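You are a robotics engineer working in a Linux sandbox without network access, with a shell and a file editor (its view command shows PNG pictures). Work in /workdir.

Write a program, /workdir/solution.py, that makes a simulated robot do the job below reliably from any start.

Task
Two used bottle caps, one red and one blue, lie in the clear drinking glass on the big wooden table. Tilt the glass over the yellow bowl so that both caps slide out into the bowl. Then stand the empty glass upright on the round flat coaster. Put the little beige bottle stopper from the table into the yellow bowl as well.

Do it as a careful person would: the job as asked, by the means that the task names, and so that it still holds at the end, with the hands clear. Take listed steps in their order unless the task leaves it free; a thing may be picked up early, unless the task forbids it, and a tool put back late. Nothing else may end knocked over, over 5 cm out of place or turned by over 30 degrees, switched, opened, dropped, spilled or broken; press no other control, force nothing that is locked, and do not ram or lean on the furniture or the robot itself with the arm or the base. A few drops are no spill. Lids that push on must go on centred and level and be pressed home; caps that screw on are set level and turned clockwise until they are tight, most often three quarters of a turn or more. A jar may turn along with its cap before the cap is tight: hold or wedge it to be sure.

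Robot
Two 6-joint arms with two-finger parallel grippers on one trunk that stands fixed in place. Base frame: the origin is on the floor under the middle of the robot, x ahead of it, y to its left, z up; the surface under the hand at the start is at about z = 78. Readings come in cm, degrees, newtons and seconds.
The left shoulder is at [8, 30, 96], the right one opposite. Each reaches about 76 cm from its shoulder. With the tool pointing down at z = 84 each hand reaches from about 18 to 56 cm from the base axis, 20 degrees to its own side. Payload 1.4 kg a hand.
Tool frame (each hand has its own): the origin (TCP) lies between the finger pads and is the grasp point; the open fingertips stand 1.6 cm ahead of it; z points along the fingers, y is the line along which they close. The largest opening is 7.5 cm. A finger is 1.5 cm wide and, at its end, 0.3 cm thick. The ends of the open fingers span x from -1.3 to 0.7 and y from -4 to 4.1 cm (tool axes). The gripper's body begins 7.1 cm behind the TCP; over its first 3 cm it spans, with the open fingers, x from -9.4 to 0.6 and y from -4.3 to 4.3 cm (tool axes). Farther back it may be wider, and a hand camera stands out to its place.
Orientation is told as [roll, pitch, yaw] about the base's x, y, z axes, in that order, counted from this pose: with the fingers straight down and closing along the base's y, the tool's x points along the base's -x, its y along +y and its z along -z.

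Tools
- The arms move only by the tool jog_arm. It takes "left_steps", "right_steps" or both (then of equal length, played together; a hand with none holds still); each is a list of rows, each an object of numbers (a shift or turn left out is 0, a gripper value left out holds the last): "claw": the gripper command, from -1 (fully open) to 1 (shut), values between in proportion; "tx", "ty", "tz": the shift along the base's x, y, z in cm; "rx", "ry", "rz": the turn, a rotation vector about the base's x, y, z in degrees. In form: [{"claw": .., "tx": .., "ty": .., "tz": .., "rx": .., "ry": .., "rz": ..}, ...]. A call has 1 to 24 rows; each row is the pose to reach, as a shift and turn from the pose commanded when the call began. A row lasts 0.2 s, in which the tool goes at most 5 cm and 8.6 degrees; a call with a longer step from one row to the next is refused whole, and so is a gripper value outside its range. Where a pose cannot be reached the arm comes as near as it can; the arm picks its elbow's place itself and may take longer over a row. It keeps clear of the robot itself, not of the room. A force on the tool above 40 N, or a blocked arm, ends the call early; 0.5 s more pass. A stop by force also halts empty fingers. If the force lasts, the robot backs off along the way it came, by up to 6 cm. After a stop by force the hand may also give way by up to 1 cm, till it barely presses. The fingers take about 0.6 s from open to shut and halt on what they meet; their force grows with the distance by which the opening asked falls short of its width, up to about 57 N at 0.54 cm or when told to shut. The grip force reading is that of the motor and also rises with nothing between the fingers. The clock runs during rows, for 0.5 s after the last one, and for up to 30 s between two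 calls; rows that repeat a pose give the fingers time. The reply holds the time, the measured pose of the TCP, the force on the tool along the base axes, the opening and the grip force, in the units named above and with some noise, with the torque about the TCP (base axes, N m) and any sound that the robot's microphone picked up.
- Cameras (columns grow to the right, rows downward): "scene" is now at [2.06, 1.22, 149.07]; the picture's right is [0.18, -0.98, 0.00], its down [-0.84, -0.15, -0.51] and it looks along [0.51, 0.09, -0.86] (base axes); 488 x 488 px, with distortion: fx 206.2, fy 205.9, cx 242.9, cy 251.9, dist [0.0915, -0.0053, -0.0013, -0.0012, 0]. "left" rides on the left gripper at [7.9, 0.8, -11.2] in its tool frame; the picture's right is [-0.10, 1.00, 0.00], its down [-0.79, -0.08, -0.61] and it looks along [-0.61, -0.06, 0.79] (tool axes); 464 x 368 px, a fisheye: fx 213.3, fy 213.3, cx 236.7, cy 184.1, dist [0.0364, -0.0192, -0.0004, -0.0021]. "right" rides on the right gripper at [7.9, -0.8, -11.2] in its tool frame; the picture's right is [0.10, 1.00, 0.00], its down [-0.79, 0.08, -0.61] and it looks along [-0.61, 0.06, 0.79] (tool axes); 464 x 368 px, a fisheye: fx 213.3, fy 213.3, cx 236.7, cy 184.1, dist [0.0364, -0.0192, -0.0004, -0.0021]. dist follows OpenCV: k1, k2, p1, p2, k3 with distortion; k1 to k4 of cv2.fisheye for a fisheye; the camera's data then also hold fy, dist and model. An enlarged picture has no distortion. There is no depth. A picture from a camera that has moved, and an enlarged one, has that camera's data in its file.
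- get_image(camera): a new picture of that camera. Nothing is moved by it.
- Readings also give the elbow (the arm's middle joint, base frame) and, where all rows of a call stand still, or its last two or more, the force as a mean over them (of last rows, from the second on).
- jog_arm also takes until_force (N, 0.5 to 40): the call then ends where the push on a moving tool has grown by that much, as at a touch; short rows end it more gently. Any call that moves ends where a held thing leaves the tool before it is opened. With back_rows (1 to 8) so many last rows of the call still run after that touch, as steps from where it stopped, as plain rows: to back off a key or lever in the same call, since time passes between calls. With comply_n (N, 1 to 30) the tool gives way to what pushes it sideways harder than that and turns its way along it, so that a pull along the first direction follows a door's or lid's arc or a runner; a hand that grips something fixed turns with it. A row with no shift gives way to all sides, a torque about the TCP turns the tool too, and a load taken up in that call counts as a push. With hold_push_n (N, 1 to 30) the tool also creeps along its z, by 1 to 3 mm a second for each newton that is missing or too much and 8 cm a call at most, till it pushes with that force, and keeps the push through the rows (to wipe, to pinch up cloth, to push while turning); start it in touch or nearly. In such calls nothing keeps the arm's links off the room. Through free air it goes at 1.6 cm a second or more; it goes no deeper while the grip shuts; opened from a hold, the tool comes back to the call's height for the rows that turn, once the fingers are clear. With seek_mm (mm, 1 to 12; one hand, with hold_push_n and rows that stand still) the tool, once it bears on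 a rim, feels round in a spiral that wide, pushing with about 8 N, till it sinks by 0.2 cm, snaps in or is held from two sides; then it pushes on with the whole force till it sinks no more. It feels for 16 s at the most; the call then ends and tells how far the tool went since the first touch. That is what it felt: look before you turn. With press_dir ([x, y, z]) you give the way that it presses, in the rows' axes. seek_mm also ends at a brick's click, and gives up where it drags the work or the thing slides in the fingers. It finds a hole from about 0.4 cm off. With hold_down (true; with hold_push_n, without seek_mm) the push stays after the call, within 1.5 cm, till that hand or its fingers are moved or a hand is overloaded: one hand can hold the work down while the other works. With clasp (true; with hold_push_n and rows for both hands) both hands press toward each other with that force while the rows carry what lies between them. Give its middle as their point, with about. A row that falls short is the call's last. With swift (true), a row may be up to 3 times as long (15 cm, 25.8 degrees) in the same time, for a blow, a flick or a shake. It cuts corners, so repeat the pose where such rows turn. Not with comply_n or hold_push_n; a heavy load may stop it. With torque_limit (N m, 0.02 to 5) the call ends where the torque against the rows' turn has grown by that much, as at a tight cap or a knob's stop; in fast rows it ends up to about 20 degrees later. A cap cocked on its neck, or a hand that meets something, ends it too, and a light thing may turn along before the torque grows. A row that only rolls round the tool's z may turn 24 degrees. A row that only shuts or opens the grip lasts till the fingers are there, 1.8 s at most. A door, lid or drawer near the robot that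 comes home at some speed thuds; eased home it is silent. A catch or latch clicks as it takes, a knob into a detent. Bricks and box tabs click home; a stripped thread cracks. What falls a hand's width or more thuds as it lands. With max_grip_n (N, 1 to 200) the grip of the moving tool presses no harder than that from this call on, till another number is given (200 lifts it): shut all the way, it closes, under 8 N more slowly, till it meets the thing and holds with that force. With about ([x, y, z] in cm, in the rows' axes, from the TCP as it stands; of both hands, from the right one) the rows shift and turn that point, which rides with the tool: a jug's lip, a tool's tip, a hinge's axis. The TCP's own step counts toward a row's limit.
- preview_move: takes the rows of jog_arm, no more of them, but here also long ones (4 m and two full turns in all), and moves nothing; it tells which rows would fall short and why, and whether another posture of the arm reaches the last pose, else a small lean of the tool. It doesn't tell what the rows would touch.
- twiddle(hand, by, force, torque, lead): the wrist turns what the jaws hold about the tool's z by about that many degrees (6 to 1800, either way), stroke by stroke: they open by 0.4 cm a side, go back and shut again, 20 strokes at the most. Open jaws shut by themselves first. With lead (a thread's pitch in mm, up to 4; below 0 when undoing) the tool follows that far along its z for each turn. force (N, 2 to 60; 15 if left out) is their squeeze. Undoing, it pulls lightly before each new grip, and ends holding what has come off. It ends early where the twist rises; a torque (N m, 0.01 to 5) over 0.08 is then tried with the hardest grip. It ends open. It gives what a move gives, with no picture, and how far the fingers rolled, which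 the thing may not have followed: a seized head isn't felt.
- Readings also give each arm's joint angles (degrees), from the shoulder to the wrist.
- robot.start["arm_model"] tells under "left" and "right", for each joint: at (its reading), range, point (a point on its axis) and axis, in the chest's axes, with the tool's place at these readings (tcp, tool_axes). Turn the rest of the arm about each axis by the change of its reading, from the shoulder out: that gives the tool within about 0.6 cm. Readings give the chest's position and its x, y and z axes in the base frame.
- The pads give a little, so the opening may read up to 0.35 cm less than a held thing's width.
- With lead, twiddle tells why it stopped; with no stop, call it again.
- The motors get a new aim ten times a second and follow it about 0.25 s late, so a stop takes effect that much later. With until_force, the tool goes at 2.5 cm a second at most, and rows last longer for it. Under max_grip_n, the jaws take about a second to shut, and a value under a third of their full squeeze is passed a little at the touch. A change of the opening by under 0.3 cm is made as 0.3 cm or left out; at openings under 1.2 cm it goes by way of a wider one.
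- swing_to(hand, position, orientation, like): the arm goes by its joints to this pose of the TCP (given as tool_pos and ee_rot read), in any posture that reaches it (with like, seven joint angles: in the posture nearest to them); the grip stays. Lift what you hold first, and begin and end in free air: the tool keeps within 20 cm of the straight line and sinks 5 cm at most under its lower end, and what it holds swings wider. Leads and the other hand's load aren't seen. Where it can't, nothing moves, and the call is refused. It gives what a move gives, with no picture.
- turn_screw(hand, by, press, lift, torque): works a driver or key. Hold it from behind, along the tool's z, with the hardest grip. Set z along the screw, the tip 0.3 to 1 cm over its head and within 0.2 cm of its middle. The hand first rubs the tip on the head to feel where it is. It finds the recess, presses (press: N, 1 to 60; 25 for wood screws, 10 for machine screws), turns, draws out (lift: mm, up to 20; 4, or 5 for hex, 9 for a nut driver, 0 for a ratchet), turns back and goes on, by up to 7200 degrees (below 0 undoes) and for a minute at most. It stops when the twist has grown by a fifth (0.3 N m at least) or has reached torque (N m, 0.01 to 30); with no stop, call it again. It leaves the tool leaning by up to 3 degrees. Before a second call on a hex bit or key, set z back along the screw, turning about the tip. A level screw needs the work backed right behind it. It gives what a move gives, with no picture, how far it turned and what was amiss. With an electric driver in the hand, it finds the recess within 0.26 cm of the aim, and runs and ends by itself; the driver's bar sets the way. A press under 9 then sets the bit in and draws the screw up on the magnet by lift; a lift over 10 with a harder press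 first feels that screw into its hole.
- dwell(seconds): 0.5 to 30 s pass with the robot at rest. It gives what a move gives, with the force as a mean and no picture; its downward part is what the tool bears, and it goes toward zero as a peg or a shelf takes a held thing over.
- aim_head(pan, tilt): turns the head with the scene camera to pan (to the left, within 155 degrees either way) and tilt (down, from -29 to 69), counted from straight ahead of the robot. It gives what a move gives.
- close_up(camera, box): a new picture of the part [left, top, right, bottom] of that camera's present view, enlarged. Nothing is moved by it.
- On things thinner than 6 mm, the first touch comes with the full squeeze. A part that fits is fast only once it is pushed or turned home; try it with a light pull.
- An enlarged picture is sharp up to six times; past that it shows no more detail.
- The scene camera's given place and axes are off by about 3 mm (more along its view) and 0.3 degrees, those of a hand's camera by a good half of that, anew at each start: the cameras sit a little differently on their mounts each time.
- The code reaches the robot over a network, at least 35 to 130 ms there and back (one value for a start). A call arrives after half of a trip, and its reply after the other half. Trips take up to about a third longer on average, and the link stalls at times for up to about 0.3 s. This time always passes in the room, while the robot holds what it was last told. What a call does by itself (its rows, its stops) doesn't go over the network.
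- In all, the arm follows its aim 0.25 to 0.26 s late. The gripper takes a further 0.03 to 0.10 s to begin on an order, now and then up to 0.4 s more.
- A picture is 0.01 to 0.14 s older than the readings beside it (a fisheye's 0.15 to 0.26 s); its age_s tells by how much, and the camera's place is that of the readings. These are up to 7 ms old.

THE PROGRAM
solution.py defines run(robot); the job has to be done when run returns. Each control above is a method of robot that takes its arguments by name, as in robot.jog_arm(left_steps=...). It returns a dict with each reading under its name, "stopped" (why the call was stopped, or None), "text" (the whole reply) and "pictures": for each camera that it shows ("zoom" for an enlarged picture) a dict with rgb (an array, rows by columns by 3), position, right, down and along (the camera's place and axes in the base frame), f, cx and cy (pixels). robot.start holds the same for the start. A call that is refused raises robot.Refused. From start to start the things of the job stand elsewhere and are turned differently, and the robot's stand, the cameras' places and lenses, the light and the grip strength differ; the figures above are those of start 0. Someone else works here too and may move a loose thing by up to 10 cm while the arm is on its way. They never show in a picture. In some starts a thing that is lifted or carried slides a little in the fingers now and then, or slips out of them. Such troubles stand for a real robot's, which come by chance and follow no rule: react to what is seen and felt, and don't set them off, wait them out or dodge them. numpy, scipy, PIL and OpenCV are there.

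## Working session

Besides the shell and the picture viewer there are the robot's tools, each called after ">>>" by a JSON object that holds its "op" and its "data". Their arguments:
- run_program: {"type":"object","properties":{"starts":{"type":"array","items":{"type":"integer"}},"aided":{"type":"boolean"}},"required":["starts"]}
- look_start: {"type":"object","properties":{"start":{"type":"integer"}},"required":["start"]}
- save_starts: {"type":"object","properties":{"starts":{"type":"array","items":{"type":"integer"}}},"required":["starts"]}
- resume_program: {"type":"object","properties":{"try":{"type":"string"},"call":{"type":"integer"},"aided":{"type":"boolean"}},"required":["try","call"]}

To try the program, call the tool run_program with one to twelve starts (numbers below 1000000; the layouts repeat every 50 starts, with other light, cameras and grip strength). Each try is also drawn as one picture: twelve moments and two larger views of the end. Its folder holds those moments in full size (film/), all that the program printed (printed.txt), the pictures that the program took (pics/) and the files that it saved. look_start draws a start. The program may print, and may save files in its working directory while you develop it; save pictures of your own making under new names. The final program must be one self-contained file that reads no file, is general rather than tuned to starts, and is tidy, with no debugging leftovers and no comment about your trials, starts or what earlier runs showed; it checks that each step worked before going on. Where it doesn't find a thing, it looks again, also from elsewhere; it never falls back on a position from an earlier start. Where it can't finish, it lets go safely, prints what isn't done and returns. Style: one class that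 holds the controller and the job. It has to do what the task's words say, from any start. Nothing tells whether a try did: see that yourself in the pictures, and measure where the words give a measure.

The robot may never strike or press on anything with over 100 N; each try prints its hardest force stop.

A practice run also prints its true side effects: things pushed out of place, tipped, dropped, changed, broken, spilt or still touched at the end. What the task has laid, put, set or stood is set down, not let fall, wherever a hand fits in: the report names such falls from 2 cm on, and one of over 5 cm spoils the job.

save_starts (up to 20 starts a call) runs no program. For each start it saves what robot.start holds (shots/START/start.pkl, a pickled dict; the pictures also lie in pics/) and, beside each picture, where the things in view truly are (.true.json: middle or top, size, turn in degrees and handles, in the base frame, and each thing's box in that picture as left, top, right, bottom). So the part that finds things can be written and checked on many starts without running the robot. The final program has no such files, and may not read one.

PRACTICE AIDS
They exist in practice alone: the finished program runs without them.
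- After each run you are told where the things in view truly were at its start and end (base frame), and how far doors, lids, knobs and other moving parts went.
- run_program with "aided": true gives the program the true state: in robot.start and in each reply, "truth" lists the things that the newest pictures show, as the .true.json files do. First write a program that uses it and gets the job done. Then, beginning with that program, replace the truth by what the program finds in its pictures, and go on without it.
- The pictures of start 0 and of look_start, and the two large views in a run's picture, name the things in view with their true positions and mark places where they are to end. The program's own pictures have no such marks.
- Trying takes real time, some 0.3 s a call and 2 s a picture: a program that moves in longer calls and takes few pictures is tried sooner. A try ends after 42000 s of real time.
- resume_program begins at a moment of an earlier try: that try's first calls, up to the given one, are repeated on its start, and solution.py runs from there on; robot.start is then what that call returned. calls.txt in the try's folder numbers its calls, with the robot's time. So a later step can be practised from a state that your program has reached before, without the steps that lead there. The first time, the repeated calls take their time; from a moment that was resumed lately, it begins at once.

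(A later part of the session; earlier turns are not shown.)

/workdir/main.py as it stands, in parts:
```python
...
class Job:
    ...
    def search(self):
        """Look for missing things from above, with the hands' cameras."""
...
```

>>> {"op": "run_program", "data": {"starts": [262,312,277,272,301,257,309,274,260,263,268,270], "aided": true}}

```text
start 262: the program ran to its end; ended at 189 s after 134 calls; force stops 0; side effects: none; picture: runs/026_start262/film.png
truly, at the start (base frame, cm): ribbed glass middle [56.0, 0.0, 82.7], turned 90.0 degrees; enamel bowl middle [62.6, 15.6, 81.1], turned -128.0 degrees; cork coaster middle [64.0, -10.4, 78.3], turned 88.0 degrees; cork middle [49.0, 1.8, 79.9], turned 87.0 degrees
truly, at the end (base frame, cm): ribbed glass middle [64.2, -10.5, 83.3], turned 66.0 degrees; enamel bowl middle [62.6, 15.6, 81.1], turned -128.0 degrees; used crown cap middle [63.6, 17.4, 78.7], turned -27.0 degrees; used crown cap middle [61.0, 14.1, 78.7], turned 106.0 degrees; cork coaster middle [64.0, -10.4, 78.3], turned 88.0 degrees; cork middle [64.4, 14.9, 79.5], turned 84.0 degrees
Done: the caps and the cork are in the bowl, and the glass stands on the coaster.

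start 312: the program ran to its end; ended at 189 s after 132 calls; force stops 0; side effects: none; picture: runs/026_start312/film.png
truly, at the start (base frame, cm): ribbed glass middle [56.0, 0.0, 82.7], turned 90.0 degrees; enamel bowl middle [62.6, 15.6, 81.1], turned -128.0 degrees; cork coaster middle [64.0, -10.4, 78.3], turned 88.0 degrees; cork middle [49.0, 1.8, 79.9], turned 87.0 degrees
truly, at the end (base frame, cm): ribbed glass middle [64.5, -10.0, 83.3], turned 72.0 degrees; enamel bowl middle [62.6, 15.6, 81.1], turned -128.0 degrees; used crown cap middle [65.0, 14.9, 78.7], turned 117.0 degrees; used crown cap middle [62.3, 17.1, 78.7], turned 43.0 degrees; cork coaster middle [64.0, -10.4, 78.3], turned 88.0 degrees; cork middle [62.9, 15.6, 80.9], turned 105.0 degrees
Done: the caps and the cork are in the bowl, and the glass stands on the coaster.

start 277: the program ran to its end; ended at 189 s after 131 calls; force stops 0; side effects: none; picture: runs/026_start277/film.png
truly, at the start (base frame, cm): ribbed glass middle [56.0, -5.0, 82.7], turned 90.0 degrees; enamel bowl middle [71.0, 19.6, 81.1], turned -126.0 degrees; cork coaster middle [56.3, -19.6, 78.3], turned -20.0 degrees; cork middle [50.2, 13.7, 79.9], turned 94.0 degrees
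truly, at the end (base frame, cm): ribbed glass middle [56.7, -19.3, 83.3], turned 78.0 degrees; enamel bowl middle [71.0, 19.6, 81.1], turned -126.0 degrees; used crown cap middle [70.7, 22.1, 78.7], turned -176.0 degrees; cork coaster middle [56.3, -19.6, 78.3], turned -20.0 degrees; cork middle [73.5, 18.9, 80.9], turned 103.0 degrees
Done: the caps and the cork are in the bowl, and the glass stands on the coaster.

start 272: the program ran to its end; ended at 133 s after 90 calls; force stops 0; side effects: none; picture: runs/026_start272/film.png
truly, at the start (base frame, cm): ribbed glass middle [51.0, 0.0, 82.7], turned 90.0 degrees; enamel bowl middle [43.1, 23.5, 81.1], turned 150.0 degrees; cork coaster middle [60.5, -13.0, 78.3], turned 78.0 degrees; cork middle [47.5, 6.3, 79.9], turned 150.0 degrees
truly, at the end (base frame, cm): ribbed glass middle [61.0, -12.9, 83.3], turned 86.0 degrees; enamel bowl middle [43.1, 23.5, 81.1], turned 150.0 degrees; used crown cap middle [45.3, 25.2, 78.7], turned 115.0 degrees; used crown cap middle [45.0, 21.9, 78.7], turned 7.0 degrees; cork coaster middle [60.5, -13.0, 78.3], turned 77.0 degrees; cork middle [43.2, 23.7, 80.3], turned 169.0 degrees
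Done: the caps and the cork are in the bowl, and the glass stands on the coaster.

start 301: the program ran to its end; ended at 136 s after 87 calls; force stops 0; side effects: none; picture: runs/026_start301/film.png
truly, at the start (base frame, cm): ribbed glass middle [51.0, 0.0, 82.7], turned 90.0 degrees; enamel bowl middle [59.5, 30.0, 81.1], turned 97.0 degrees; cork coaster middle [56.7, -14.9, 78.3], turned -83.0 degrees; cork middle [44.8, 3.5, 79.9], turned -66.0 degrees
truly, at the end (base frame, cm): ribbed glass middle [56.9, -15.1, 83.3], turned 87.0 degrees; enamel bowl middle [59.5, 30.0, 81.1], turned 97.0 degrees; used crown cap middle [61.0, 31.2, 78.7], turned 72.0 degrees; used crown cap middle [58.5, 28.4, 78.7], turned 10.0 degrees; cork coaster middle [56.7, -14.9, 78.3], turned -83.0 degrees; cork middle [59.4, 30.0, 80.9], turned -31.0 degrees
Done: the caps and the cork are in the bowl, and the glass stands on the coaster.

start 257: the program ran to its end; ended at 195 s after 127 calls; force stops 0; side effects: none; picture: runs/026_start257/film.png
truly, at the start (base frame, cm): ribbed glass middle [56.0, -5.0, 82.7], turned 90.0 degrees; enamel bowl middle [72.5, 22.2, 81.1], turned 119.0 degrees; cork coaster middle [49.2, -27.2, 78.3], turned 28.0 degrees; cork middle [49.6, -5.4, 79.9], turned -62.0 degrees
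truly, at the end (base frame, cm): ribbed glass middle [50.1, -27.2, 83.3], turned 19.0 degrees; enamel bowl middle [72.5, 22.2, 81.1], turned 119.0 degrees; cork coaster middle [49.2, -27.2, 78.3], turned 28.0 degrees; cork middle [74.0, 22.2, 80.9], turned -35.0 degrees
Done: the caps and the cork are in the bowl, and the glass stands on the coaster.

start 309: the program ran to its end; ended at 192 s after 133 calls; force stops 0; side effects: none; picture: runs/026_start309/film.png
truly, at the start (base frame, cm): ribbed glass middle [56.0, -5.0, 82.7], turned 90.0 degrees; enamel bowl middle [50.6, 11.5, 81.1], turned 20.0 degrees; cork coaster middle [68.9, -21.8, 78.3], turned 85.0 degrees; cork middle [46.7, -7.0, 79.9], turned 8.0 degrees
truly, at the end (base frame, cm): ribbed glass middle [69.4, -22.0, 83.3], turned 43.0 degrees; enamel bowl middle [50.3, 11.4, 81.1], turned 20.0 degrees; used crown cap middle [51.7, 9.1, 78.7], turned 175.0 degrees; used crown cap middle [48.0, 10.0, 78.7], turned -89.0 degrees; cork coaster middle [68.9, -21.8, 78.3], turned 85.0 degrees; cork middle [50.2, 11.5, 80.3], turned 27.0 degrees
Done: the caps and the cork are in the bowl, and the glass stands on the coaster.

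start 274: the program ran to its end; ended at 141 s after 89 calls; force stops 0; side effects: none; picture: runs/026_start274/film.png
truly, at the start (base frame, cm): ribbed glass middle [46.0, 0.0, 82.7], turned 90.0 degrees; enamel bowl middle [42.5, 24.3, 81.1], turned -101.0 degrees; cork coaster middle [37.9, -18.5, 78.3], turned 2.0 degrees; cork middle [41.5, 13.2, 79.9], turned 5.0 degrees; bread cloth middle [76.1, -51.9, 86.2], its own corners [[102.3, -61.4, 78.1], [83.9, -27.1, 78.1], [51.1, -41.7, 78.1], [68.3, -76.3, 78.1]], 56% lying open; bread basket middle [76.0, -52.0, 82.6], turned 90.0 degrees
truly, at the end (base frame, cm): ribbed glass middle [38.3, -18.7, 83.3], turned 68.0 degrees; enamel bowl middle [42.5, 24.3, 81.1], turned -101.0 degrees; used crown cap middle [42.9, 26.8, 78.7], turned -51.0 degrees; used crown cap middle [43.4, 21.8, 78.7], turned -141.0 degrees; cork coaster middle [37.9, -18.5, 78.3], turned 2.0 degrees; cork middle [43.4, 24.3, 80.3], turned 93.0 degrees
Done: the caps and the cork are in the bowl, and the glass stands on the coaster.

start 260: the program ran to its end; ended at 189 s after 124 calls; force stops 0; side effects: none; picture: runs/026_start260/film.png
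truly, at the start (base frame, cm): ribbed glass middle [51.0, 0.0, 82.7], turned 90.0 degrees; enamel bowl middle [49.4, 20.2, 81.1], turned -2.0 degrees; cork coaster middle [60.1, -14.4, 78.3], turned 63.0 degrees; cork middle [55.0, 9.7, 79.9], turned -136.0 degrees
truly, at the end (base frame, cm): ribbed glass middle [61.0, -14.0, 83.3], turned 65.0 degrees; enamel bowl middle [49.4, 20.2, 81.1], turned -2.0 degrees; used crown cap middle [51.8, 20.5, 78.7], turned -142.0 degrees; used crown cap middle [47.0, 21.1, 78.7], turned 163.0 degrees; cork coaster middle [60.1, -14.4, 78.3], turned 63.0 degrees; cork middle [48.3, 18.1, 79.5], turned 70.0 degrees
Done: the caps and the cork are in the bowl, and the glass stands on the coaster.

start 263: the program ran to its end; ended at 198 s after 127 calls; force stops 0; side effects: none; picture: runs/026_start263/film.png
truly, at the start (base frame, cm): ribbed glass middle [51.0, 0.0, 82.7], turned 90.0 degrees; enamel bowl middle [57.5, 31.1, 81.1], turned 45.0 degrees; cork coaster middle [43.8, -32.0, 78.3], turned 76.0 degrees; cork middle [43.8, 0.1, 79.9], turned 119.0 degrees
truly, at the end (base frame, cm): ribbed glass middle [44.4, -31.9, 83.3], turned 42.0 degrees; enamel bowl middle [57.5, 31.1, 81.1], turned 45.0 degrees; used crown cap middle [57.5, 33.8, 78.7], turned -54.0 degrees; used crown cap middle [56.1, 29.5, 78.7], turned 51.0 degrees; cork coaster middle [43.8, -32.0, 78.3], turned 76.0 degrees; cork middle [59.8, 30.6, 79.5], turned -49.0 degrees
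Done: the caps and the cork are in the bowl, and the glass stands on the coaster.

start 268: the program ran to its end; ended at 180 s after 121 calls; force stops 0; side effects: none; picture: runs/026_start268/film.png
truly, at the start (base frame, cm): ribbed glass middle [46.0, 5.0, 82.7], turned 90.0 degrees; enamel bowl middle [60.7, 18.7, 81.1], turned 20.0 degrees; cork coaster middle [54.4, -14.1, 78.3], turned -113.0 degrees; cork middle [38.3, 12.9, 79.9], turned 30.0 degrees; bread cloth middle [76.1, -46.9, 86.2], its own corners [[102.3, -56.4, 78.1], [83.9, -22.1, 78.1], [51.1, -36.7, 78.1], [68.3, -71.3, 78.1]], 56% lying open; bread basket middle [76.0, -47.0, 82.6], turned 90.0 degrees
truly, at the end (base frame, cm): ribbed glass middle [55.0, -14.3, 83.3], turned 41.0 degrees; enamel bowl middle [60.7, 18.7, 81.1], turned 20.0 degrees; used crown cap middle [63.3, 18.7, 78.7], turned -170.0 degrees; used crown cap middle [61.4, 16.2, 78.7], turned -75.0 degrees; cork coaster middle [54.4, -14.2, 78.3], turned -113.0 degrees; cork middle [59.1, 19.2, 79.5], turned 52.0 degrees
Done: the caps and the cork are in the bowl, and the glass stands on the coaster.

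start 270: the program ran to its end; ended at 192 s after 129 calls; force stops 0; side effects: none; picture: runs/026_start270/film.png
truly, at the start (base frame, cm): ribbed glass middle [56.0, -5.0, 82.7], turned 90.0 degrees; enamel bowl middle [67.7, 27.0, 81.1], turned 9.0 degrees; cork coaster middle [52.2, -35.0, 78.3], turned -8.0 degrees; cork middle [48.3, 14.6, 79.9], turned 82.0 degrees
truly, at the end (base frame, cm): ribbed glass middle [53.0, -35.1, 83.3], turned 51.0 degrees; enamel bowl middle [67.7, 27.0, 81.1], turned 9.0 degrees; used crown cap middle [69.8, 28.0, 78.7], turned 149.0 degrees; cork coaster middle [52.2, -35.0, 78.3], turned -8.0 degrees; cork middle [66.2, 25.5, 79.5], turned 115.0 degrees
Done: the caps and the cork are in the bowl, and the glass stands on the coaster.
```

```bash
cd /workdir; cat ends2.py; cat ends.py; for d in runs/026_*; do echo $d $(grep -c Mishap $d/printed.txt) $(grep -c '!!' $d/trace.txt); done; python ends.py 026
```

```text
"""bowl crops from the last saved zoom pictures of plain runs: ends2.py NNN"""
import sys,glob,json
import numpy as np,cv2
from main import *
from PIL import Image
ims=[]
for d in sorted(glob.glob(f'runs/{sys.argv[1]}_*'),key=lambda x:int(x.split('start')[-1])):
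    best=None
    for f in sorted(glob.glob(d+'/pics/*_zoom.png'))[-3:]:
        rgb=np.array(Image.open(f).convert('RGB')); y=layers({'rgb':rgb})['yellow']
        n,l,st,c=cv2.connectedComponentsWithStats(np.uint8(y))
        if n>1:
            k=1+st[1:,4].argmax()
            if best is None or st[k,4]>best[0]: best=(st[k,4],rgb,st[k])
    _,rgb,(x,y,w,h,_)=best; s=int(max(w,h)*1.2)
    im=cv2.resize(cv2.getRectSubPix(rgb,(s,s),(x+w/2,y+h/2)),(240,240),interpolation=cv2.INTER_CUBIC)
    cv2.putText(im,d.split('start')[-1],(5,20),0,0.7,(0,255,0),2); ims.append(im)
while len(ims)%6: ims.append(ims[0]*0)
Image.fromarray(np.vstack([np.hstack(ims[i:i+6]) for i in range(0,len(ims),6)])).save('v/m0.png')
import sys,glob,pickle
import numpy as np,cv2,types
from main import *
from PIL import Image
ims=[]
for d in sorted(glob.glob(f'runs/{sys.argv[1]}_*'),key=lambda x:int(x.split('start')[-1])):
    log=pickle.load(open(d+'/log.pkl','rb')); b=[r['job']['places']['bowl'] for n,r,st in log if 'bowl' in r.get('job',{}).get('places',{})][-1]
    best=None
    for n,r,st in [l for l in log if l[0]=='close_up'][-4:]:
        p=r['pictures']['zoom']; p=dict(p,pose=camera_pose(p)); px=project(p,b+solid_points('bowl')*1.15)
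        m=min(px.min(),488-px.max())
        if best is None or m>0 or m>best[0]: best=(m,p,px)
    m,p,px=best; c=(px.min(0)+px.max(0))/2; w=int(np.ptp(px,axis=0).max())
    im=cv2.resize(cv2.getRectSubPix(p['rgb'],(w,w),tuple(map(float,c))),(240,240),interpolation=cv2.INTER_CUBIC)
    cv2.putText(im,d.split('start')[-1],(5,20),0,0.7,(0,255,0),2); ims.append(im)
while len(ims)%6: ims.append(ims[0]*0)
Image.fromarray(np.vstack([np.hstack(ims[i:i+6]) for i in range(0,len(ims),6)])).save('v/m0.png')
runs/026_start257 0 1
runs/026_start260 0 0
runs/026_start262 0 1
runs/026_start263 0 0
runs/026_start268 0 0
runs/026_start270 0 1
runs/026_start272 0 0
runs/026_start274 0 0
runs/026_start277 0 1
runs/026_start301 0 0
runs/026_start309 0 0
runs/026_start312 0 0
```

```bash
cd /workdir; grep -h touch_down runs/026_*/trace.txt; ls runs/026_start257 runs/026_start257/pics | head -80
```

```text
49    touch_down left P[49.65, 6.19, 82.55] 2.50 -> None [0.15, -0.07, -0.08, -0.46, -0.62, -0.03]
87    touch_down right P[48.57, -26.85, 83.07] 2.50 -> None [0.5, 0.08, -0.09, 0.07, -1.36, 0.31]
119    touch_down left P[71.48, 22.17, 81.52] 0.30 -> None [0.25, -0.12, 0.15, 0.05, -0.77, -0.2]
49    touch_down left P[49.64, 0.25, 84.55] 2.50 -> None [0.29, 0.01, -0.03, -0.43, -0.79, 0.1]
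88    touch_down right P[59.5, -14.6, 83.24] 2.50 -> None [0.69, 0.1, 0.66, 0.53, -2.38, -0.17]
117    touch_down left P[48.47, 20.16, 80.8] 0.30 -> None [0.2, -0.04, 0.44, -0.26, -0.54, -0.09]
54    touch_down left P[49.58, -8.76, 82.36] 2.50 -> None [0.25, -0.1, -0.08, -0.25, -0.65, 0.38]
91    touch_down right P[64.01, -10.98, 83.12] 2.50 -> None [0.08, 0.09, -0.03, 0.23, -0.43, -0.0]
126    touch_down left P[62.59, 15.39, 80.97] 0.30 -> None [0.51, -0.14, 0.53, -0.41, -1.34, 0.08]
52    touch_down left P[55.6, 0.31, 82.24] 2.50 -> None [0.13, -0.22, -0.03, -0.24, -0.78, -0.13]
90    touch_down right P[42.92, -31.9, 82.77] 2.50 -> None [0.5, -0.09, -0.18, -0.05, -1.38, -0.22]
120    touch_down left P[56.86, 30.96, 81.13] 0.30 -> None [0.21, -0.07, 0.43, -0.1, -0.71, -0.13]
49    touch_down left P[54.37, -14.04, 83.02] 2.50 -> None [0.1, -0.12, -0.04, -0.46, -0.46, 0.06]
85    touch_down right P[54.26, -14.61, 83.0] 2.50 -> None [0.34, 0.0, -0.07, 0.43, -0.91, -0.12]
114    touch_down left P[60.5, 18.41, 81.15] 0.30 -> None [0.13, -0.16, 0.49, -0.27, -0.31, -0.03]
52    touch_down left P[49.66, 0.23, 82.37] 2.50 -> None [0.18, -0.31, -0.03, -0.85, -1.32, -0.15]
89    touch_down right P[52.3, -35.46, 82.9] 2.50 -> None [0.46, -0.0, -0.01, -0.35, -1.13, -0.05]
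122    touch_down left P[67.71, 26.56, 81.17] 0.30 -> None [0.38, 0.05, 0.59, -0.0, -1.02, 0.03]
50    touch_down left P[59.2, -11.88, 84.08] 2.50 -> None [0.03, -0.24, -0.09, -0.17, -0.36, -0.19]
82    touch_down left P[42.23, 23.78, 81.05] 0.30 -> None [0.06, -0.02, -0.09, -0.16, -0.22, 0.09]
50    touch_down left P[38.01, -17.99, 82.81] 2.50 -> None [0.18, -0.15, -0.09, -0.43, -0.32, 0.25]
81    touch_down left P[42.52, 24.19, 81.12] 0.30 -> None [0.71, -0.22, 0.88, -0.47, -1.66, -0.12]
50    touch_down left P[49.65, 0.24, 82.37] 2.50 -> None [0.07, -0.25, -0.08, -0.49, -0.56, 0.01]
90    touch_down right P[56.18, -19.78, 82.94] 2.50 -> None [0.34, 0.1, -0.13, 0.18, -0.95, 0.16]
123    touch_down left P[71.63, 19.2, 80.94] 0.30 -> None [0.4, 0.08, 0.48, -0.28, -1.17, 0.24]
49    touch_down left P[56.7, -14.93, 82.95] 2.50 -> None [0.14, -0.07, -0.06, -0.41, -0.45, -0.03]
80    touch_down left P[59.59, 29.75, 81.02] 0.30 -> None [0.08, -0.03, 0.56, 0.05, -0.16, 0.03]
58    touch_down left P[58.46, -2.98, 82.56] 2.50 -> None [0.21, -0.13, -0.32, -0.18, -0.59, -0.07]
95    touch_down right P[68.33, -21.44, 82.84] 2.50 -> None [0.28, -0.04, -0.08, 0.1, -0.74, -0.11]
125    touch_down left P[50.06, 11.93, 80.91] 0.30 -> None [-0.02, 0.0, -0.03, 0.15, -0.09, 0.1]
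51    touch_down left P[46.63, -8.65, 82.39] 2.50 -> None [0.14, -0.15, -0.06, -0.9, -0.29, 0.31]
91    touch_down right P[63.41, -10.14, 82.99] 2.50 -> None [0.24, 0.15, 0.04, 0.35, -0.69, 0.12]
124    touch_down left P[62.04, 16.02, 81.0] 0.30 -> None [0.28, -0.07, 0.53, -0.15, -0.72, 0.06]
runs/026_start257:
calls.txt
film
film.png
log.pkl
pics
printed.txt
solution.py
trace.txt

runs/026_start257/pics:
000_left.json
000_left.png
000_right.json
000_right.png
000_scene.json
000_scene.png
005_scene.json
005_scene.png
006_zoom.json
006_zoom.png
007_zoom.json
007_zoom.png
008_zoom.json
008_zoom.png
012_left.json
012_left.png
013_zoom.json
013_zoom.png
015_left.json
015_left.png
016_zoom.json
016_zoom.png
019_left.json
019_left.png
020_zoom.json
020_zoom.png
024_left.json
024_left.png
028_left.json
028_left.png
032_left.json
032_left.png
035_left.json
035_left.png
043_left.json
043_left.png
046_left.json
046_left.png
048_left.json
048_left.png
068_zoom.json
068_zoom.png
069_zoom.json
069_zoom.png
070_zoom.json
070_zoom.png
074_right.json
074_right.png
075_zoom.json
075_zoom.png
077_right.json
077_right.png
078_zoom.json
078_zoom.png
081_right.json
081_right.png
082_zoom.json
082_zoom.png
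085_right.json
085_right.png
091_right.json
091_right.png
093_right.json
093_right.png
112_zoom.json
112_zoom.png
113_zoom.json
113_zoom.png
114_zoom.json
```

View /workdir/v/m0.png

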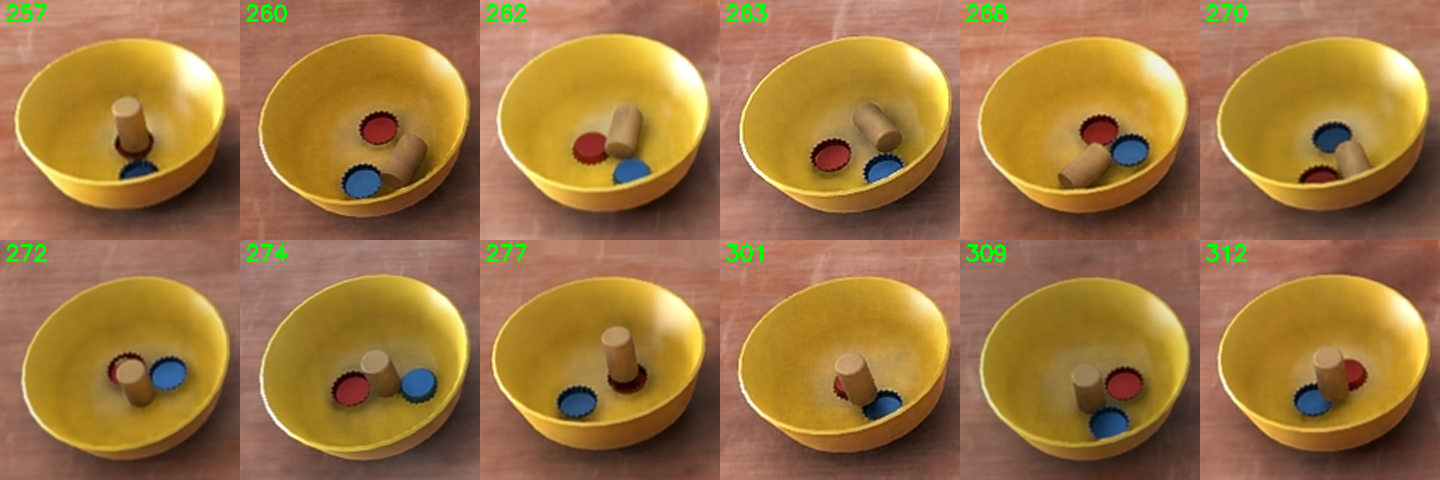

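```bash
cd /workdir; grep -h '!!' runs/026_*/trace.txt; for s in 257 270 277 260; do echo == $s; grep -E 'survey|truth|>> ' runs/026_start$s/trace.txt | cut -c1-260; done
```

```text
30 !! jog_arm None ['heard: thud, thud']
31 !! jog_arm None ['heard: thud']
30 !! jog_arm None ['heard: thud']
31 !! jog_arm None ['heard: thud']
== 257
0 >> free_hands
0 >> survey
1    truth ribbed glass [56.0, -5.0, 82.7] 0
1    truth enamel bowl [72.5, 22.2, 81.1] 0
1    truth cork coaster [49.2, -27.2, 78.3] 0
1    truth cork [49.6, -5.4, 79.9] 0
7    survey -> None {glass:[55.69, -4.8, 78.0],bowl:[72.24, 22.44, 78.0],coaster:[49.08, -26.81, 78.0],cork:[49.46, -5.12, 78.0]}{'bowl': set(), 'glass': {'blue cap', 'red cap'}}{}
7 >> take glass bowl
7 >> approach left glass glass fn (above,before,close) 7.50
23    truth ribbed glass [56.1, -4.9, 91.3] 0
23 >> pour left
26    truth ribbed glass [72.9, 30.5, 92.2] 56
28    truth ribbed glass [73.1, 31.2, 89.4] 72
30    truth ribbed glass [73.7, 29.0, 93.5] 109
31    truth ribbed glass [73.8, 28.3, 95.0] 117
33    truth ribbed glass [73.2, 30.4, 89.8] 74
34    truth ribbed glass [73.1, 30.5, 91.7] 58
35 >> put left coaster fn
35 >> approach left glass coaster fn (above,over)
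35 >> set_aside left
35 >> put left None fn
35 >> approach left glass None fn (above,over)
36    truth ribbed glass [43.1, 10.3, 93.2] 5
38    truth ribbed glass [51.0, 5.9, 85.3] 5
40    truth ribbed glass [51.0, 5.8, 84.9] 5
42    truth ribbed glass [51.1, 5.7, 84.4] 5
44    truth ribbed glass [51.1, 5.7, 83.8] 5
46    truth ribbed glass [51.1, 5.7, 83.3] 5
48    truth ribbed glass [51.2, 5.7, 82.8] 5
49 >> let_go left glass 7.50
52 >> free_hands
52 >> survey
57    survey -> None {glass:[50.71, 5.76, 78.0],bowl:[72.24, 22.34, 78.0],coaster:[49.08, -26.81, 78.0],cork:[49.41, -5.12, 78.0]}{'bowl': {'blue cap', 'red cap'}, 'glass': set()}{}
57 >> take glass coaster
57 >> approach right glass glass fn (above,before,close) 7.50
72    truth ribbed glass [50.9, 5.6, 91.2] 0
72 >> put right coaster fn
72 >> approach right glass coaster fn (above,over)
73    truth ribbed glass [40.1, -27.5, 93.6] 1
75    truth ribbed glass [49.4, -27.2, 86.0] 0
78    truth ribbed glass [49.3, -27.2, 85.3] 0
80    truth ribbed glass [49.4, -27.2, 84.7] 0
82    truth ribbed glass [49.3, -27.2, 84.1] 0
84    truth ribbed glass [49.4, -27.2, 83.5] 0
87    truth ribbed glass [49.9, -27.2, 83.3] 2
87 >> let_go right glass 7.47
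90 >> free_hands
90 >> survey
94    survey -> None {glass:[50.27, -27.01, 78.0],bowl:[72.24, 22.33, 78.0],coaster:[49.04, -26.79, 78.0],cork:[49.43, -5.12, 78.0]}{'bowl': {'blue cap', 'red cap'}, 'glass': set()}{}
94 >> take cork bowl
94 >> approach left cork cork fn (above,before,close) 5.20
106    truth cork [49.6, -5.2, 88.2] 1
106 >> put left bowl fn
106 >> approach left cork bowl fn (above,over)
107    truth cork [70.8, 21.7, 91.9] 15
109    truth cork [72.7, 22.4, 83.1] 15
112    truth cork [72.6, 22.4, 82.3] 15
115    truth cork [72.7, 22.5, 81.8] 15
117    truth cork [72.9, 22.4, 81.4] 16
118    truth cork [72.7, 22.3, 81.0] 15
119 >> let_go left cork 3.61
120    truth cork [74.0, 22.2, 80.9] 0
121 >> free_hands
122 >> survey
127    survey -> None {glass:[50.27, -27.01, 78.0],bowl:[72.23, 22.34, 78.0],coaster:[49.03, -26.79, 78.0]}{'bowl': {'cork', 'blue cap', 'red cap'}, 'glass': set()}{}
== 270
0 >> free_hands
0 >> survey
1    truth ribbed glass [56.0, -5.0, 82.7] 0
1    truth enamel bowl [67.7, 27.0, 81.1] 0
1    truth cork coaster [52.2, -35.0, 78.3] 0
1    truth cork [48.3, 14.6, 79.9] 0
7    survey -> None {glass:[56.56, -5.42, 78.0],bowl:[68.41, 26.65, 78.0],coaster:[52.78, -35.54, 78.0],cork:[48.84, 14.26, 78.0]}{'bowl': set(), 'glass': {'blue cap', 'red cap'}}{}
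7 >> take glass bowl
7 >> approach left glass glass fn (above,before,close) 7.50
22    truth ribbed glass [56.0, -5.1, 91.2] 1
22 >> pour left
25    truth ribbed glass [66.5, 17.6, 92.4] 58
27    truth ribbed glass [66.4, 18.7, 90.0] 72
29    truth ribbed glass [66.2, 18.7, 89.1] 72
30    truth ribbed glass [67.0, 20.7, 93.0] 109
31    truth ribbed glass [67.1, 21.2, 94.0] 117
33    truth ribbed glass [66.2, 19.1, 89.6] 74
34    truth ribbed glass [66.3, 18.6, 91.6] 58
35 >> put left coaster fn
35 >> approach left glass coaster fn (above,over)
35 >> set_aside left
35 >> put left None fn
35 >> approach left glass None fn (above,over)
36    truth ribbed glass [41.9, 6.0, 92.6] 0
38    truth ribbed glass [49.8, 0.3, 85.4] 0
40    truth ribbed glass [49.1, 0.2, 84.8] 1
42    truth ribbed glass [49.5, -0.1, 85.3] 0
43    truth ribbed glass [49.4, -0.1, 84.5] 0
45    truth ribbed glass [49.3, 0.0, 83.9] 0
46    truth ribbed glass [49.3, 0.1, 83.5] 0
49    truth ribbed glass [49.6, 0.0, 82.9] 0
52 >> let_go left glass 7.50
55 >> free_hands
55 >> survey
60    survey -> None {glass:[50.24, -0.44, 78.0],bowl:[68.4, 26.59, 78.0],coaster:[52.78, -35.55, 78.0],cork:[48.85, 14.25, 78.0]}{'bowl': {'blue cap', 'red cap'}, 'glass': set()}{}
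60 >> take glass coaster
60 >> approach right glass glass fn (above,before,close) 7.50
75    truth ribbed glass [49.7, -0.3, 91.2] 0
75 >> put right coaster fn
75 >> approach right glass coaster fn (above,over)
76    truth ribbed glass [43.6, -33.9, 93.4] 1
78    truth ribbed glass [52.6, -35.1, 85.7] 1
81    truth ribbed glass [52.6, -35.2, 84.9] 1
83    truth ribbed glass [52.6, -35.1, 84.5] 1
84    truth ribbed glass [52.6, -35.1, 84.1] 1
86    truth ribbed glass [52.7, -35.1, 83.6] 1
89    truth ribbed glass [53.0, -35.1, 83.3] 1
89 >> let_go right glass 7.50
92 >> free_hands
92 >> survey
96    survey -> None {glass:[54.05, -35.94, 78.0],bowl:[68.4, 26.59, 78.0],coaster:[52.65, -35.46, 78.0],cork:[48.86, 14.25, 78.0]}{'bowl': {'blue cap', 'red cap'}, 'glass': set()}{}
96 >> take cork bowl
96 >> approach left cork cork fn (above,before,close) 5.20
107    truth cork [48.2, 14.5, 88.4] 1
107 >> put left bowl fn
107 >> approach left cork bowl fn (above,over)
108    truth cork [65.8, 26.4, 91.0] 14
110    truth cork [67.6, 26.7, 81.9] 15
113    truth cork [67.6, 26.9, 82.6] 16
116    truth cork [67.8, 26.9, 82.2] 16
118    truth cork [67.7, 27.0, 81.4] 16
121    truth cork [68.0, 27.0, 81.0] 16
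122 >> let_go left cork 3.60
123    truth cork [66.2, 25.5, 79.5] 90
124 >> free_hands
125 >> survey
129    survey -> None {glass:[54.05, -35.94, 78.0],bowl:[68.4, 26.58, 78.0],coaster:[52.65, -35.46, 78.0]}{'bowl': {'blue cap', 'cork', 'red cap'}, 'glass': set()}{}
== 277
0 >> free_hands
0 >> survey
1    truth ribbed glass [56.0, -5.0, 82.7] 0
1    truth enamel bowl [71.0, 19.6, 81.1] 0
1    truth cork coaster [56.3, -19.6, 78.3] 0
1    truth cork [50.2, 13.7, 79.9] 0
7    survey -> None {glass:[56.26, -5.12, 78.0],bowl:[71.55, 19.7, 78.0],coaster:[56.52, -19.72, 78.0],cork:[50.6, 13.76, 78.0]}{'bowl': set(), 'glass': {'blue cap', 'red cap'}}{}
7 >> take glass bowl
7 >> approach left glass glass fn (above,before,close) 7.50
23    truth ribbed glass [56.1, -5.2, 91.3] 1
23 >> pour left
26    truth ribbed glass [71.6, 27.2, 92.4] 55
28    truth ribbed glass [71.3, 28.2, 89.3] 71
30    truth ribbed glass [71.2, 27.9, 88.3] 71
31    truth ribbed glass [71.5, 25.9, 92.7] 107
32    truth ribbed glass [71.6, 25.3, 93.5] 115
34    truth ribbed glass [71.2, 27.4, 89.2] 73
35    truth ribbed glass [71.2, 27.7, 91.1] 57
36 >> put left coaster fn
36 >> approach left glass coaster fn (above,over)
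36 >> set_aside left
36 >> put left None fn
36 >> approach left glass None fn (above,over)
37    truth ribbed glass [42.3, 5.7, 92.6] 2
39    truth ribbed glass [49.9, -0.3, 85.3] 2
42    truth ribbed glass [49.9, -0.5, 84.7] 2
44    truth ribbed glass [49.9, -0.5, 84.1] 2
46    truth ribbed glass [49.9, -0.5, 83.5] 2
48    truth ribbed glass [49.9, -0.5, 82.9] 2
50 >> let_go left glass 7.50
51    truth ribbed glass [50.2, -0.8, 82.7] 0
53 >> free_hands
53 >> survey
58    survey -> None {glass:[50.47, -0.86, 78.0],bowl:[71.54, 19.66, 78.0],coaster:[56.52, -19.72, 78.0],cork:[50.63, 13.76, 78.0]}{'bowl': {'blue cap', 'red cap'}, 'glass': set()}{}
58 >> take glass coaster
58 >> approach right glass glass fn (above,before,close) 7.50
59    truth ribbed glass [53.6, -5.7, 82.7] 0
76    truth ribbed glass [53.6, -5.7, 91.3] 0
76 >> put right coaster fn
76 >> approach right glass coaster fn (above,over)
77    truth ribbed glass [47.5, -21.6, 93.5] 1
79    truth ribbed glass [56.2, -19.5, 85.7] 1
82    truth ribbed glass [56.3, -19.5, 85.1] 1
84    truth ribbed glass [56.4, -19.5, 84.6] 1
86    truth ribbed glass [56.3, -19.5, 83.9] 1
88    truth ribbed glass [56.3, -19.5, 83.4] 1
90 >> let_go right glass 7.40
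91    truth ribbed glass [56.7, -19.3, 83.3] 0
93 >> free_hands
93 >> survey
97    survey -> None {glass:[57.4, -19.65, 78.0],bowl:[71.55, 19.66, 78.0],coaster:[56.42, -19.68, 78.0],cork:[50.61, 13.76, 78.0]}{'bowl': {'blue cap', 'red cap'}, 'glass': set()}{}
97 >> take cork bowl
97 >> approach left cork cork fn (above,before,close) 5.20
108    truth cork [50.1, 13.6, 88.4] 0
108 >> put left bowl fn
108 >> approach left cork bowl fn (above,over)
109    truth cork [69.9, 19.2, 91.2] 25
111    truth cork [71.9, 19.0, 82.4] 25
114    truth cork [71.7, 19.1, 83.0] 26
117    truth cork [71.8, 19.0, 82.4] 26
118    truth cork [71.5, 19.1, 81.7] 25
119    truth cork [71.9, 19.0, 82.1] 26
120    truth cork [71.8, 19.1, 81.6] 26
122    truth cork [72.1, 19.0, 81.1] 27
123 >> let_go left cork 3.62
124    truth cork [73.5, 18.9, 80.9] 0
125 >> free_hands
126 >> survey
131    survey -> None {glass:[57.4, -19.65, 78.0],bowl:[71.54, 19.65, 78.0],coaster:[56.42, -19.68, 78.0]}{'bowl': {'blue cap', 'cork', 'red cap'}, 'glass': set()}{}
== 260
0 >> free_hands
0 >> survey
1    truth ribbed glass [51.0, 0.0, 82.7] 0
1    truth enamel bowl [49.4, 20.2, 81.1] 0
1    truth cork coaster [60.1, -14.4, 78.3] 0
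1    truth cork [55.0, 9.7, 79.9] 0
7    survey -> None {glass:[50.57, -0.12, 78.0],bowl:[49.03, 20.04, 78.0],coaster:[59.68, -14.58, 78.0],cork:[54.58, 9.55, 78.0]}{'bowl': set(), 'glass': {'blue cap', 'red cap'}}{}
7 >> take glass bowl
7 >> approach left glass glass fn (above,before,close) 7.50
22    truth ribbed glass [50.2, 0.4, 88.7] 5
22 >> pour left
25    truth ribbed glass [45.8, 11.5, 93.0] 63
27    truth ribbed glass [46.2, 11.9, 90.4] 76
29    truth ribbed glass [46.2, 12.1, 89.6] 75
30    truth ribbed glass [47.2, 14.2, 92.4] 112
31    truth ribbed glass [47.6, 14.8, 93.6] 120
33    truth ribbed glass [46.1, 12.2, 90.1] 78
34    truth ribbed glass [45.9, 11.7, 92.2] 62
35 >> put left coaster fn
35 >> approach left glass coaster fn (above,over)
35 >> set_aside left
35 >> put left None fn
35 >> approach left glass None fn (above,over)
36    truth ribbed glass [42.7, 5.6, 92.6] 5
38    truth ribbed glass [49.7, 0.4, 85.3] 5
41    truth ribbed glass [49.8, 0.6, 84.8] 5
42    truth ribbed glass [49.7, 0.6, 84.4] 5
44    truth ribbed glass [49.7, 0.6, 83.8] 5
46    truth ribbed glass [49.8, 0.6, 83.3] 5
48    truth ribbed glass [49.9, 0.6, 82.8] 4
49 >> let_go left glass 7.50
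52 >> free_hands
52 >> survey
57    survey -> None {glass:[49.29, 0.51, 78.0],bowl:[49.02, 20.03, 78.0],coaster:[59.68, -14.58, 78.0],cork:[54.6, 9.56, 78.0]}{'bowl': {'blue cap', 'red cap'}, 'glass': set()}{}
57 >> take glass coaster
57 >> approach right glass glass fn (above,before,close) 7.50
73    truth ribbed glass [49.6, 0.8, 90.6] 1
73 >> put right coaster fn
73 >> approach right glass coaster fn (above,over)
74    truth ribbed glass [51.5, -16.6, 92.6] 2
76    truth ribbed glass [60.3, -14.2, 85.0] 4
79    truth ribbed glass [60.4, -14.2, 84.5] 4
80    truth ribbed glass [60.4, -14.2, 84.1] 4
82    truth ribbed glass [60.4, -14.2, 83.6] 4
86    truth ribbed glass [60.9, -14.1, 83.4] 2
88 >> let_go right glass 7.50
91 >> free_hands
91 >> survey
95    survey -> None {glass:[61.17, -14.23, 78.0],bowl:[49.02, 20.03, 78.0],coaster:[59.66, -14.56, 78.0],cork:[54.59, 9.55, 78.0]}{'bowl': {'blue cap', 'red cap'}, 'glass': set()}{}
95 >> take cork bowl
95 >> approach left cork cork fn (above,before,close) 5.20
106    truth cork [55.1, 9.5, 88.7] 0
106 >> put left bowl fn
106 >> approach left cork bowl fn (above,over)
107    truth cork [47.6, 20.4, 91.2] 0
109    truth cork [49.4, 20.1, 82.5] 0
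112    truth cork [49.5, 20.1, 81.9] 1
113    truth cork [49.4, 20.2, 81.5] 0
115    truth cork [49.4, 20.2, 81.0] 0
117 >> let_go left cork 3.62
118    truth cork [48.3, 19.7, 80.0] 69
119    truth cork [48.3, 18.1, 79.5] 90
119 >> free_hands
120 >> survey
124    survey -> None {glass:[61.17, -14.24, 78.0],bowl:[49.02, 20.03, 78.0],coaster:[59.65, -14.56, 78.0]}{'bowl': {'cork', 'blue cap', 'red cap'}, 'glass': set()}{}
```

```bash
cd /workdir; cp main.py solution.py; python - <<'E'
import ast,re
src=open('solution.py').read(); t=ast.parse(src)
names=[n.name for n in ast.walk(t) if isinstance(n,ast.FunctionDef)]+[x.id for n in t.body if isinstance(n,ast.Assign) for g in n.targets for x in ast.walk(g) if isinstance(x,ast.Name)]
print('unused:',[n for n in names if len(re.findall(r'\b'+n+r'\b',src))<2])
print('classes:',[n.name for n in t.body if isinstance(n,ast.ClassDef)])
print([l for l in src.split('\n') if re.search(r'truth|open\(|pickle|debug|print\(',l)])
E
md5sum solution.py
```

```text
unused: ['__init__']
classes: ['Job']
['            print(f"Mishap: {mishap}")', '            print(f"Not done: {\'; \'.join(amiss)}.")', '            print("Done: the caps and the cork are in the bowl, and the glass stands on the coaster.")']
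215ab35c6d3d8b3dfc3e51438c87d92c  solution.py
```

>>> {"op": "run_program", "data": {"starts": [30,31,32,33,34,35,36,37,38,39,40,41]}}

```text
start 30: the program ran to its end; ended at 204 s after 136 calls; force stops 0; side effects: none; picture: runs/027_start30/film.png
truly, at the start (base frame, cm): ribbed glass middle [56.0, 0.0, 82.7], turned 90.0 degrees; enamel bowl middle [67.4, 22.5, 81.1], turned 73.0 degrees; cork coaster middle [49.3, -27.6, 78.3], turned -118.0 degrees; cork middle [48.7, 18.5, 79.9], turned 61.0 degrees
truly, at the end (base frame, cm): ribbed glass middle [50.1, -27.7, 83.3], turned 61.0 degrees; enamel bowl middle [67.4, 22.5, 81.1], turned 73.0 degrees; used crown cap middle [67.0, 22.7, 78.7], turned 11.0 degrees; used crown cap middle [69.8, 23.0, 78.7], turned 159.0 degrees; cork coaster middle [49.3, -27.6, 78.3], turned -118.0 degrees; cork middle [69.6, 22.1, 80.9], turned 73.0 degrees
Done: the caps and the cork are in the bowl, and the glass stands on the coaster.

start 31: the program ran to its end; ended at 183 s after 148 calls; force stops 0; side effects: none; picture: runs/027_start31/film.png
truly, at the start (base frame, cm): ribbed glass middle [66.0, -5.0, 82.7], turned 90.0 degrees; enamel bowl middle [58.3, 22.1, 81.1], turned 144.0 degrees; cork coaster middle [60.7, -16.7, 78.3], turned -107.0 degrees; cork middle [68.5, 2.6, 79.9], turned 166.0 degrees
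truly, at the end (base frame, cm): ribbed glass middle [61.2, -16.6, 83.3], turned 59.0 degrees; enamel bowl middle [58.3, 22.1, 81.1], turned 144.0 degrees; used crown cap middle [56.1, 23.7, 78.7], turned 81.0 degrees; cork coaster middle [60.7, -16.7, 78.3], turned -107.0 degrees; cork middle [68.5, 2.6, 79.9], turned 166.0 degrees
Mishap: the cork is out of reach
Mishap: the cork is out of reach
Mishap: the cork is out of reach
Mishap: the cork is out of reach
Mishap: the cork is out of reach
Mishap: the cork is out of reach
Mishap: the cork is out of reach
Mishap: the cork is out of reach
Mishap: the cork is out of reach
Mishap: the cork is out of reach
Mishap: the cork is out of reach
Mishap: the cork is out of reach
Mishap: the cork is out of reach
Mishap: the cork is out of reach
Not done: the cork is not in the bowl.

start 32: the program ran to its end; ended at 184 s after 129 calls; force stops 0; side effects: none; picture: runs/027_start32/film.png
truly, at the start (base frame, cm): ribbed glass middle [51.0, 0.0, 82.7], turned 90.0 degrees; enamel bowl middle [51.1, 30.2, 81.1], turned 91.0 degrees; cork coaster middle [46.3, -31.9, 78.3], turned -32.0 degrees; cork middle [42.4, -3.2, 79.9], turned 15.0 degrees
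truly, at the end (base frame, cm): ribbed glass middle [46.9, -31.9, 83.3], turned 58.0 degrees; enamel bowl middle [51.1, 30.2, 81.1], turned 91.0 degrees; used crown cap middle [53.2, 31.6, 78.7], turned 82.0 degrees; used crown cap middle [50.1, 32.5, 78.7], turned 89.0 degrees; cork coaster middle [46.3, -31.9, 78.3], turned -32.0 degrees; cork middle [50.9, 30.1, 80.3], turned 58.0 degrees
Done: the caps and the cork are in the bowl, and the glass stands on the coaster.

start 33: the program ran to its end; ended at 145 s after 98 calls; force stops 0; side effects: none; picture: runs/027_start33/film.png
truly, at the start (base frame, cm): ribbed glass middle [51.0, -5.0, 82.7], turned 90.0 degrees; enamel bowl middle [44.3, 17.2, 81.1], turned 5.0 degrees; cork coaster middle [45.8, -26.5, 78.3], turned 119.0 degrees; cork middle [48.4, 5.5, 79.9], turned 106.0 degrees
truly, at the end (base frame, cm): ribbed glass middle [46.2, -26.7, 83.3], turned 61.0 degrees; enamel bowl middle [44.3, 17.2, 81.1], turned 5.0 degrees; used crown cap middle [46.8, 17.4, 78.7], turned 139.0 degrees; used crown cap middle [43.5, 14.9, 78.7], turned -46.0 degrees; cork coaster middle [45.8, -26.5, 78.3], turned 119.0 degrees; cork middle [44.3, 17.2, 80.3], turned 153.0 degrees
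Done: the caps and the cork are in the bowl, and the glass stands on the coaster.

start 34: the program ran to its end; ended at 134 s after 87 calls; force stops 0; side effects: none; picture: runs/027_start34/film.png
truly, at the start (base frame, cm): ribbed glass middle [46.0, -5.0, 82.7], turned 90.0 degrees; enamel bowl middle [56.9, 22.3, 81.1], turned 124.0 degrees; cork coaster middle [39.8, -16.8, 78.3], turned -132.0 degrees; cork middle [38.1, -4.3, 79.9], turned -1.0 degrees
truly, at the end (base frame, cm): ribbed glass middle [40.5, -17.1, 83.3], turned 40.0 degrees; enamel bowl middle [56.9, 22.3, 81.1], turned 124.0 degrees; used crown cap middle [58.8, 20.4, 78.7], turned -95.0 degrees; used crown cap middle [57.0, 24.9, 78.7], turned 35.0 degrees; cork coaster middle [39.8, -16.8, 78.3], turned -132.0 degrees; cork middle [57.0, 22.3, 80.3], turned 49.0 degrees
Done: the caps and the cork are in the bowl, and the glass stands on the coaster.

start 35: the program ran to its end; ended at 186 s after 132 calls; force stops 0; side effects: none; picture: runs/027_start35/film.png
truly, at the start (base frame, cm): ribbed glass middle [56.0, 0.0, 82.7], turned 90.0 degrees; enamel bowl middle [64.9, 26.4, 81.1], turned 166.0 degrees; cork coaster middle [62.4, -18.9, 78.3], turned -101.0 degrees; cork middle [50.4, 19.6, 79.9], turned 19.0 degrees
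truly, at the end (base frame, cm): ribbed glass middle [62.6, -18.9, 83.3], turned 75.0 degrees; enamel bowl middle [64.9, 26.4, 81.1], turned 166.0 degrees; used crown cap middle [63.1, 26.2, 78.7], turned -76.0 degrees; used crown cap middle [66.1, 27.4, 78.7], turned -72.0 degrees; cork coaster middle [62.4, -18.9, 78.3], turned -101.0 degrees; cork middle [65.3, 26.3, 80.9], turned 28.0 degrees
Done: the caps and the cork are in the bowl, and the glass stands on the coaster.

start 36: the program ran to its end; ended at 132 s after 88 calls; force stops 0; side effects: none; picture: runs/027_start36/film.png
truly, at the start (base frame, cm): ribbed glass middle [56.0, 5.0, 82.7], turned 90.0 degrees; enamel bowl middle [62.7, 29.1, 81.1], turned -126.0 degrees; cork coaster middle [62.6, -8.7, 78.3], turned 26.0 degrees; cork middle [53.7, 13.5, 79.9], turned -42.0 degrees
truly, at the end (base frame, cm): ribbed glass middle [62.9, -8.9, 83.3], turned 45.0 degrees; enamel bowl middle [62.7, 29.1, 81.1], turned -126.0 degrees; used crown cap middle [62.4, 26.6, 78.7], turned -124.0 degrees; used crown cap middle [61.2, 29.3, 78.7], turned 91.0 degrees; cork coaster middle [62.6, -8.7, 78.3], turned 26.0 degrees; cork middle [64.5, 29.3, 79.5], turned -89.0 degrees
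Done: the caps and the cork are in the bowl, and the glass stands on the coaster.

start 37: the program ran to its end; ended at 133 s after 88 calls; force stops 0; side effects: none; picture: runs/027_start37/film.png
truly, at the start (base frame, cm): ribbed glass middle [46.0, -5.0, 82.7], turned 90.0 degrees; enamel bowl middle [59.4, 18.2, 81.1], turned 32.0 degrees; cork coaster middle [55.8, -16.7, 78.3], turned -119.0 degrees; cork middle [36.5, 14.7, 79.9], turned 38.0 degrees
truly, at the end (base frame, cm): ribbed glass middle [56.4, -17.1, 83.3], turned 77.0 degrees; enamel bowl middle [59.4, 18.2, 81.1], turned 32.0 degrees; used crown cap middle [60.8, 20.5, 78.7], turned -44.0 degrees; used crown cap middle [59.0, 15.6, 78.7], turned 104.0 degrees; cork coaster middle [55.8, -16.7, 78.3], turned -119.0 degrees; cork middle [58.0, 17.8, 79.5], turned 112.0 degrees
Done: the caps and the cork are in the bowl, and the glass stands on the coaster.

start 38: the program ran to its end; ended at 190 s after 133 calls; force stops 0; side effects: none; picture: runs/027_start38/film.png
truly, at the start (base frame, cm): ribbed glass middle [56.0, -5.0, 82.7], turned 90.0 degrees; enamel bowl middle [71.0, 11.1, 81.1], turned -109.0 degrees; cork coaster middle [52.8, -26.1, 78.3], turned -75.0 degrees; cork middle [46.6, -7.2, 79.9], turned 159.0 degrees
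truly, at the end (base frame, cm): ribbed glass middle [53.4, -26.1, 83.3], turned 111.0 degrees; enamel bowl middle [71.0, 11.1, 81.1], turned -109.0 degrees; cork coaster middle [52.8, -26.1, 78.3], turned -75.0 degrees; cork middle [69.1, 12.6, 79.9], turned -99.0 degrees
Done: the caps and the cork are in the bowl, and the glass stands on the coaster.

start 39: the program ran to its end; ended at 382 s after 245 calls; force stops 0; side effects: none; picture: runs/027_start39/film.png
truly, at the start (base frame, cm): ribbed glass middle [51.0, -5.0, 82.7], turned 90.0 degrees; enamel bowl middle [58.0, 24.8, 81.1], turned -45.0 degrees; cork coaster middle [61.3, -15.8, 78.3], turned -20.0 degrees; cork middle [50.8, 1.3, 79.9], turned -4.0 degrees
truly, at the end (base frame, cm): ribbed glass middle [61.9, -15.9, 83.3], turned 78.0 degrees; enamel bowl middle [58.0, 24.8, 81.1], turned -45.0 degrees; used crown cap middle [56.7, 26.1, 78.7], turned 99.0 degrees; used crown cap middle [59.4, 24.8, 78.7], turned -113.0 degrees; cork coaster middle [61.3, -15.8, 78.3], turned -20.0 degrees; cork middle [58.1, 25.0, 80.9], turned 22.0 degrees
Mishap: the glass slipped out of the right hand
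Done: the caps and the cork are in the bowl, and the glass stands on the coaster.

start 40: the program ran to its end; ended at 145 s after 93 calls; force stops 0; side effects: none; picture: runs/027_start40/film.png
truly, at the start (base frame, cm): ribbed glass middle [56.0, 5.0, 82.7], turned 90.0 degrees; enamel bowl middle [52.9, 33.5, 81.1], turned -13.0 degrees; cork coaster middle [54.5, -12.3, 78.3], turned -48.0 degrees; cork middle [47.4, 5.5, 79.9], turned 103.0 degrees
truly, at the end (base frame, cm): ribbed glass middle [55.1, -12.6, 83.3], turned 60.0 degrees; enamel bowl middle [52.9, 33.5, 81.1], turned -13.0 degrees; used crown cap middle [52.6, 31.8, 79.2], turned 133.0 degrees; used crown cap middle [51.2, 30.7, 79.1], turned -41.0 degrees; cork coaster middle [54.5, -12.3, 78.3], turned -48.0 degrees; cork middle [54.5, 34.8, 79.5], turned 125.0 degrees
Done: the caps and the cork are in the bowl, and the glass stands on the coaster.

start 41: the program ran to its end; ended at 143 s after 95 calls; force stops 0; side effects: none; picture: runs/027_start41/film.png
truly, at the start (base frame, cm): ribbed glass middle [56.0, 5.0, 82.7], turned 90.0 degrees; enamel bowl middle [49.5, 34.2, 81.1], turned -149.0 degrees; cork coaster middle [54.4, -15.0, 78.3], turned -1.0 degrees; cork middle [50.2, 15.1, 79.9], turned -86.0 degrees
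truly, at the end (base frame, cm): ribbed glass middle [54.9, -15.1, 83.3], turned 68.0 degrees; enamel bowl middle [49.5, 34.2, 81.1], turned -149.0 degrees; used crown cap middle [50.4, 34.5, 78.7], turned -120.0 degrees; used crown cap middle [47.4, 34.4, 78.7], turned -66.0 degrees; cork coaster middle [54.4, -15.0, 78.3], turned -1.0 degrees; cork middle [49.8, 34.2, 80.9], turned -62.0 degrees
Done: the caps and the cork are in the bowl, and the glass stands on the coaster.
```

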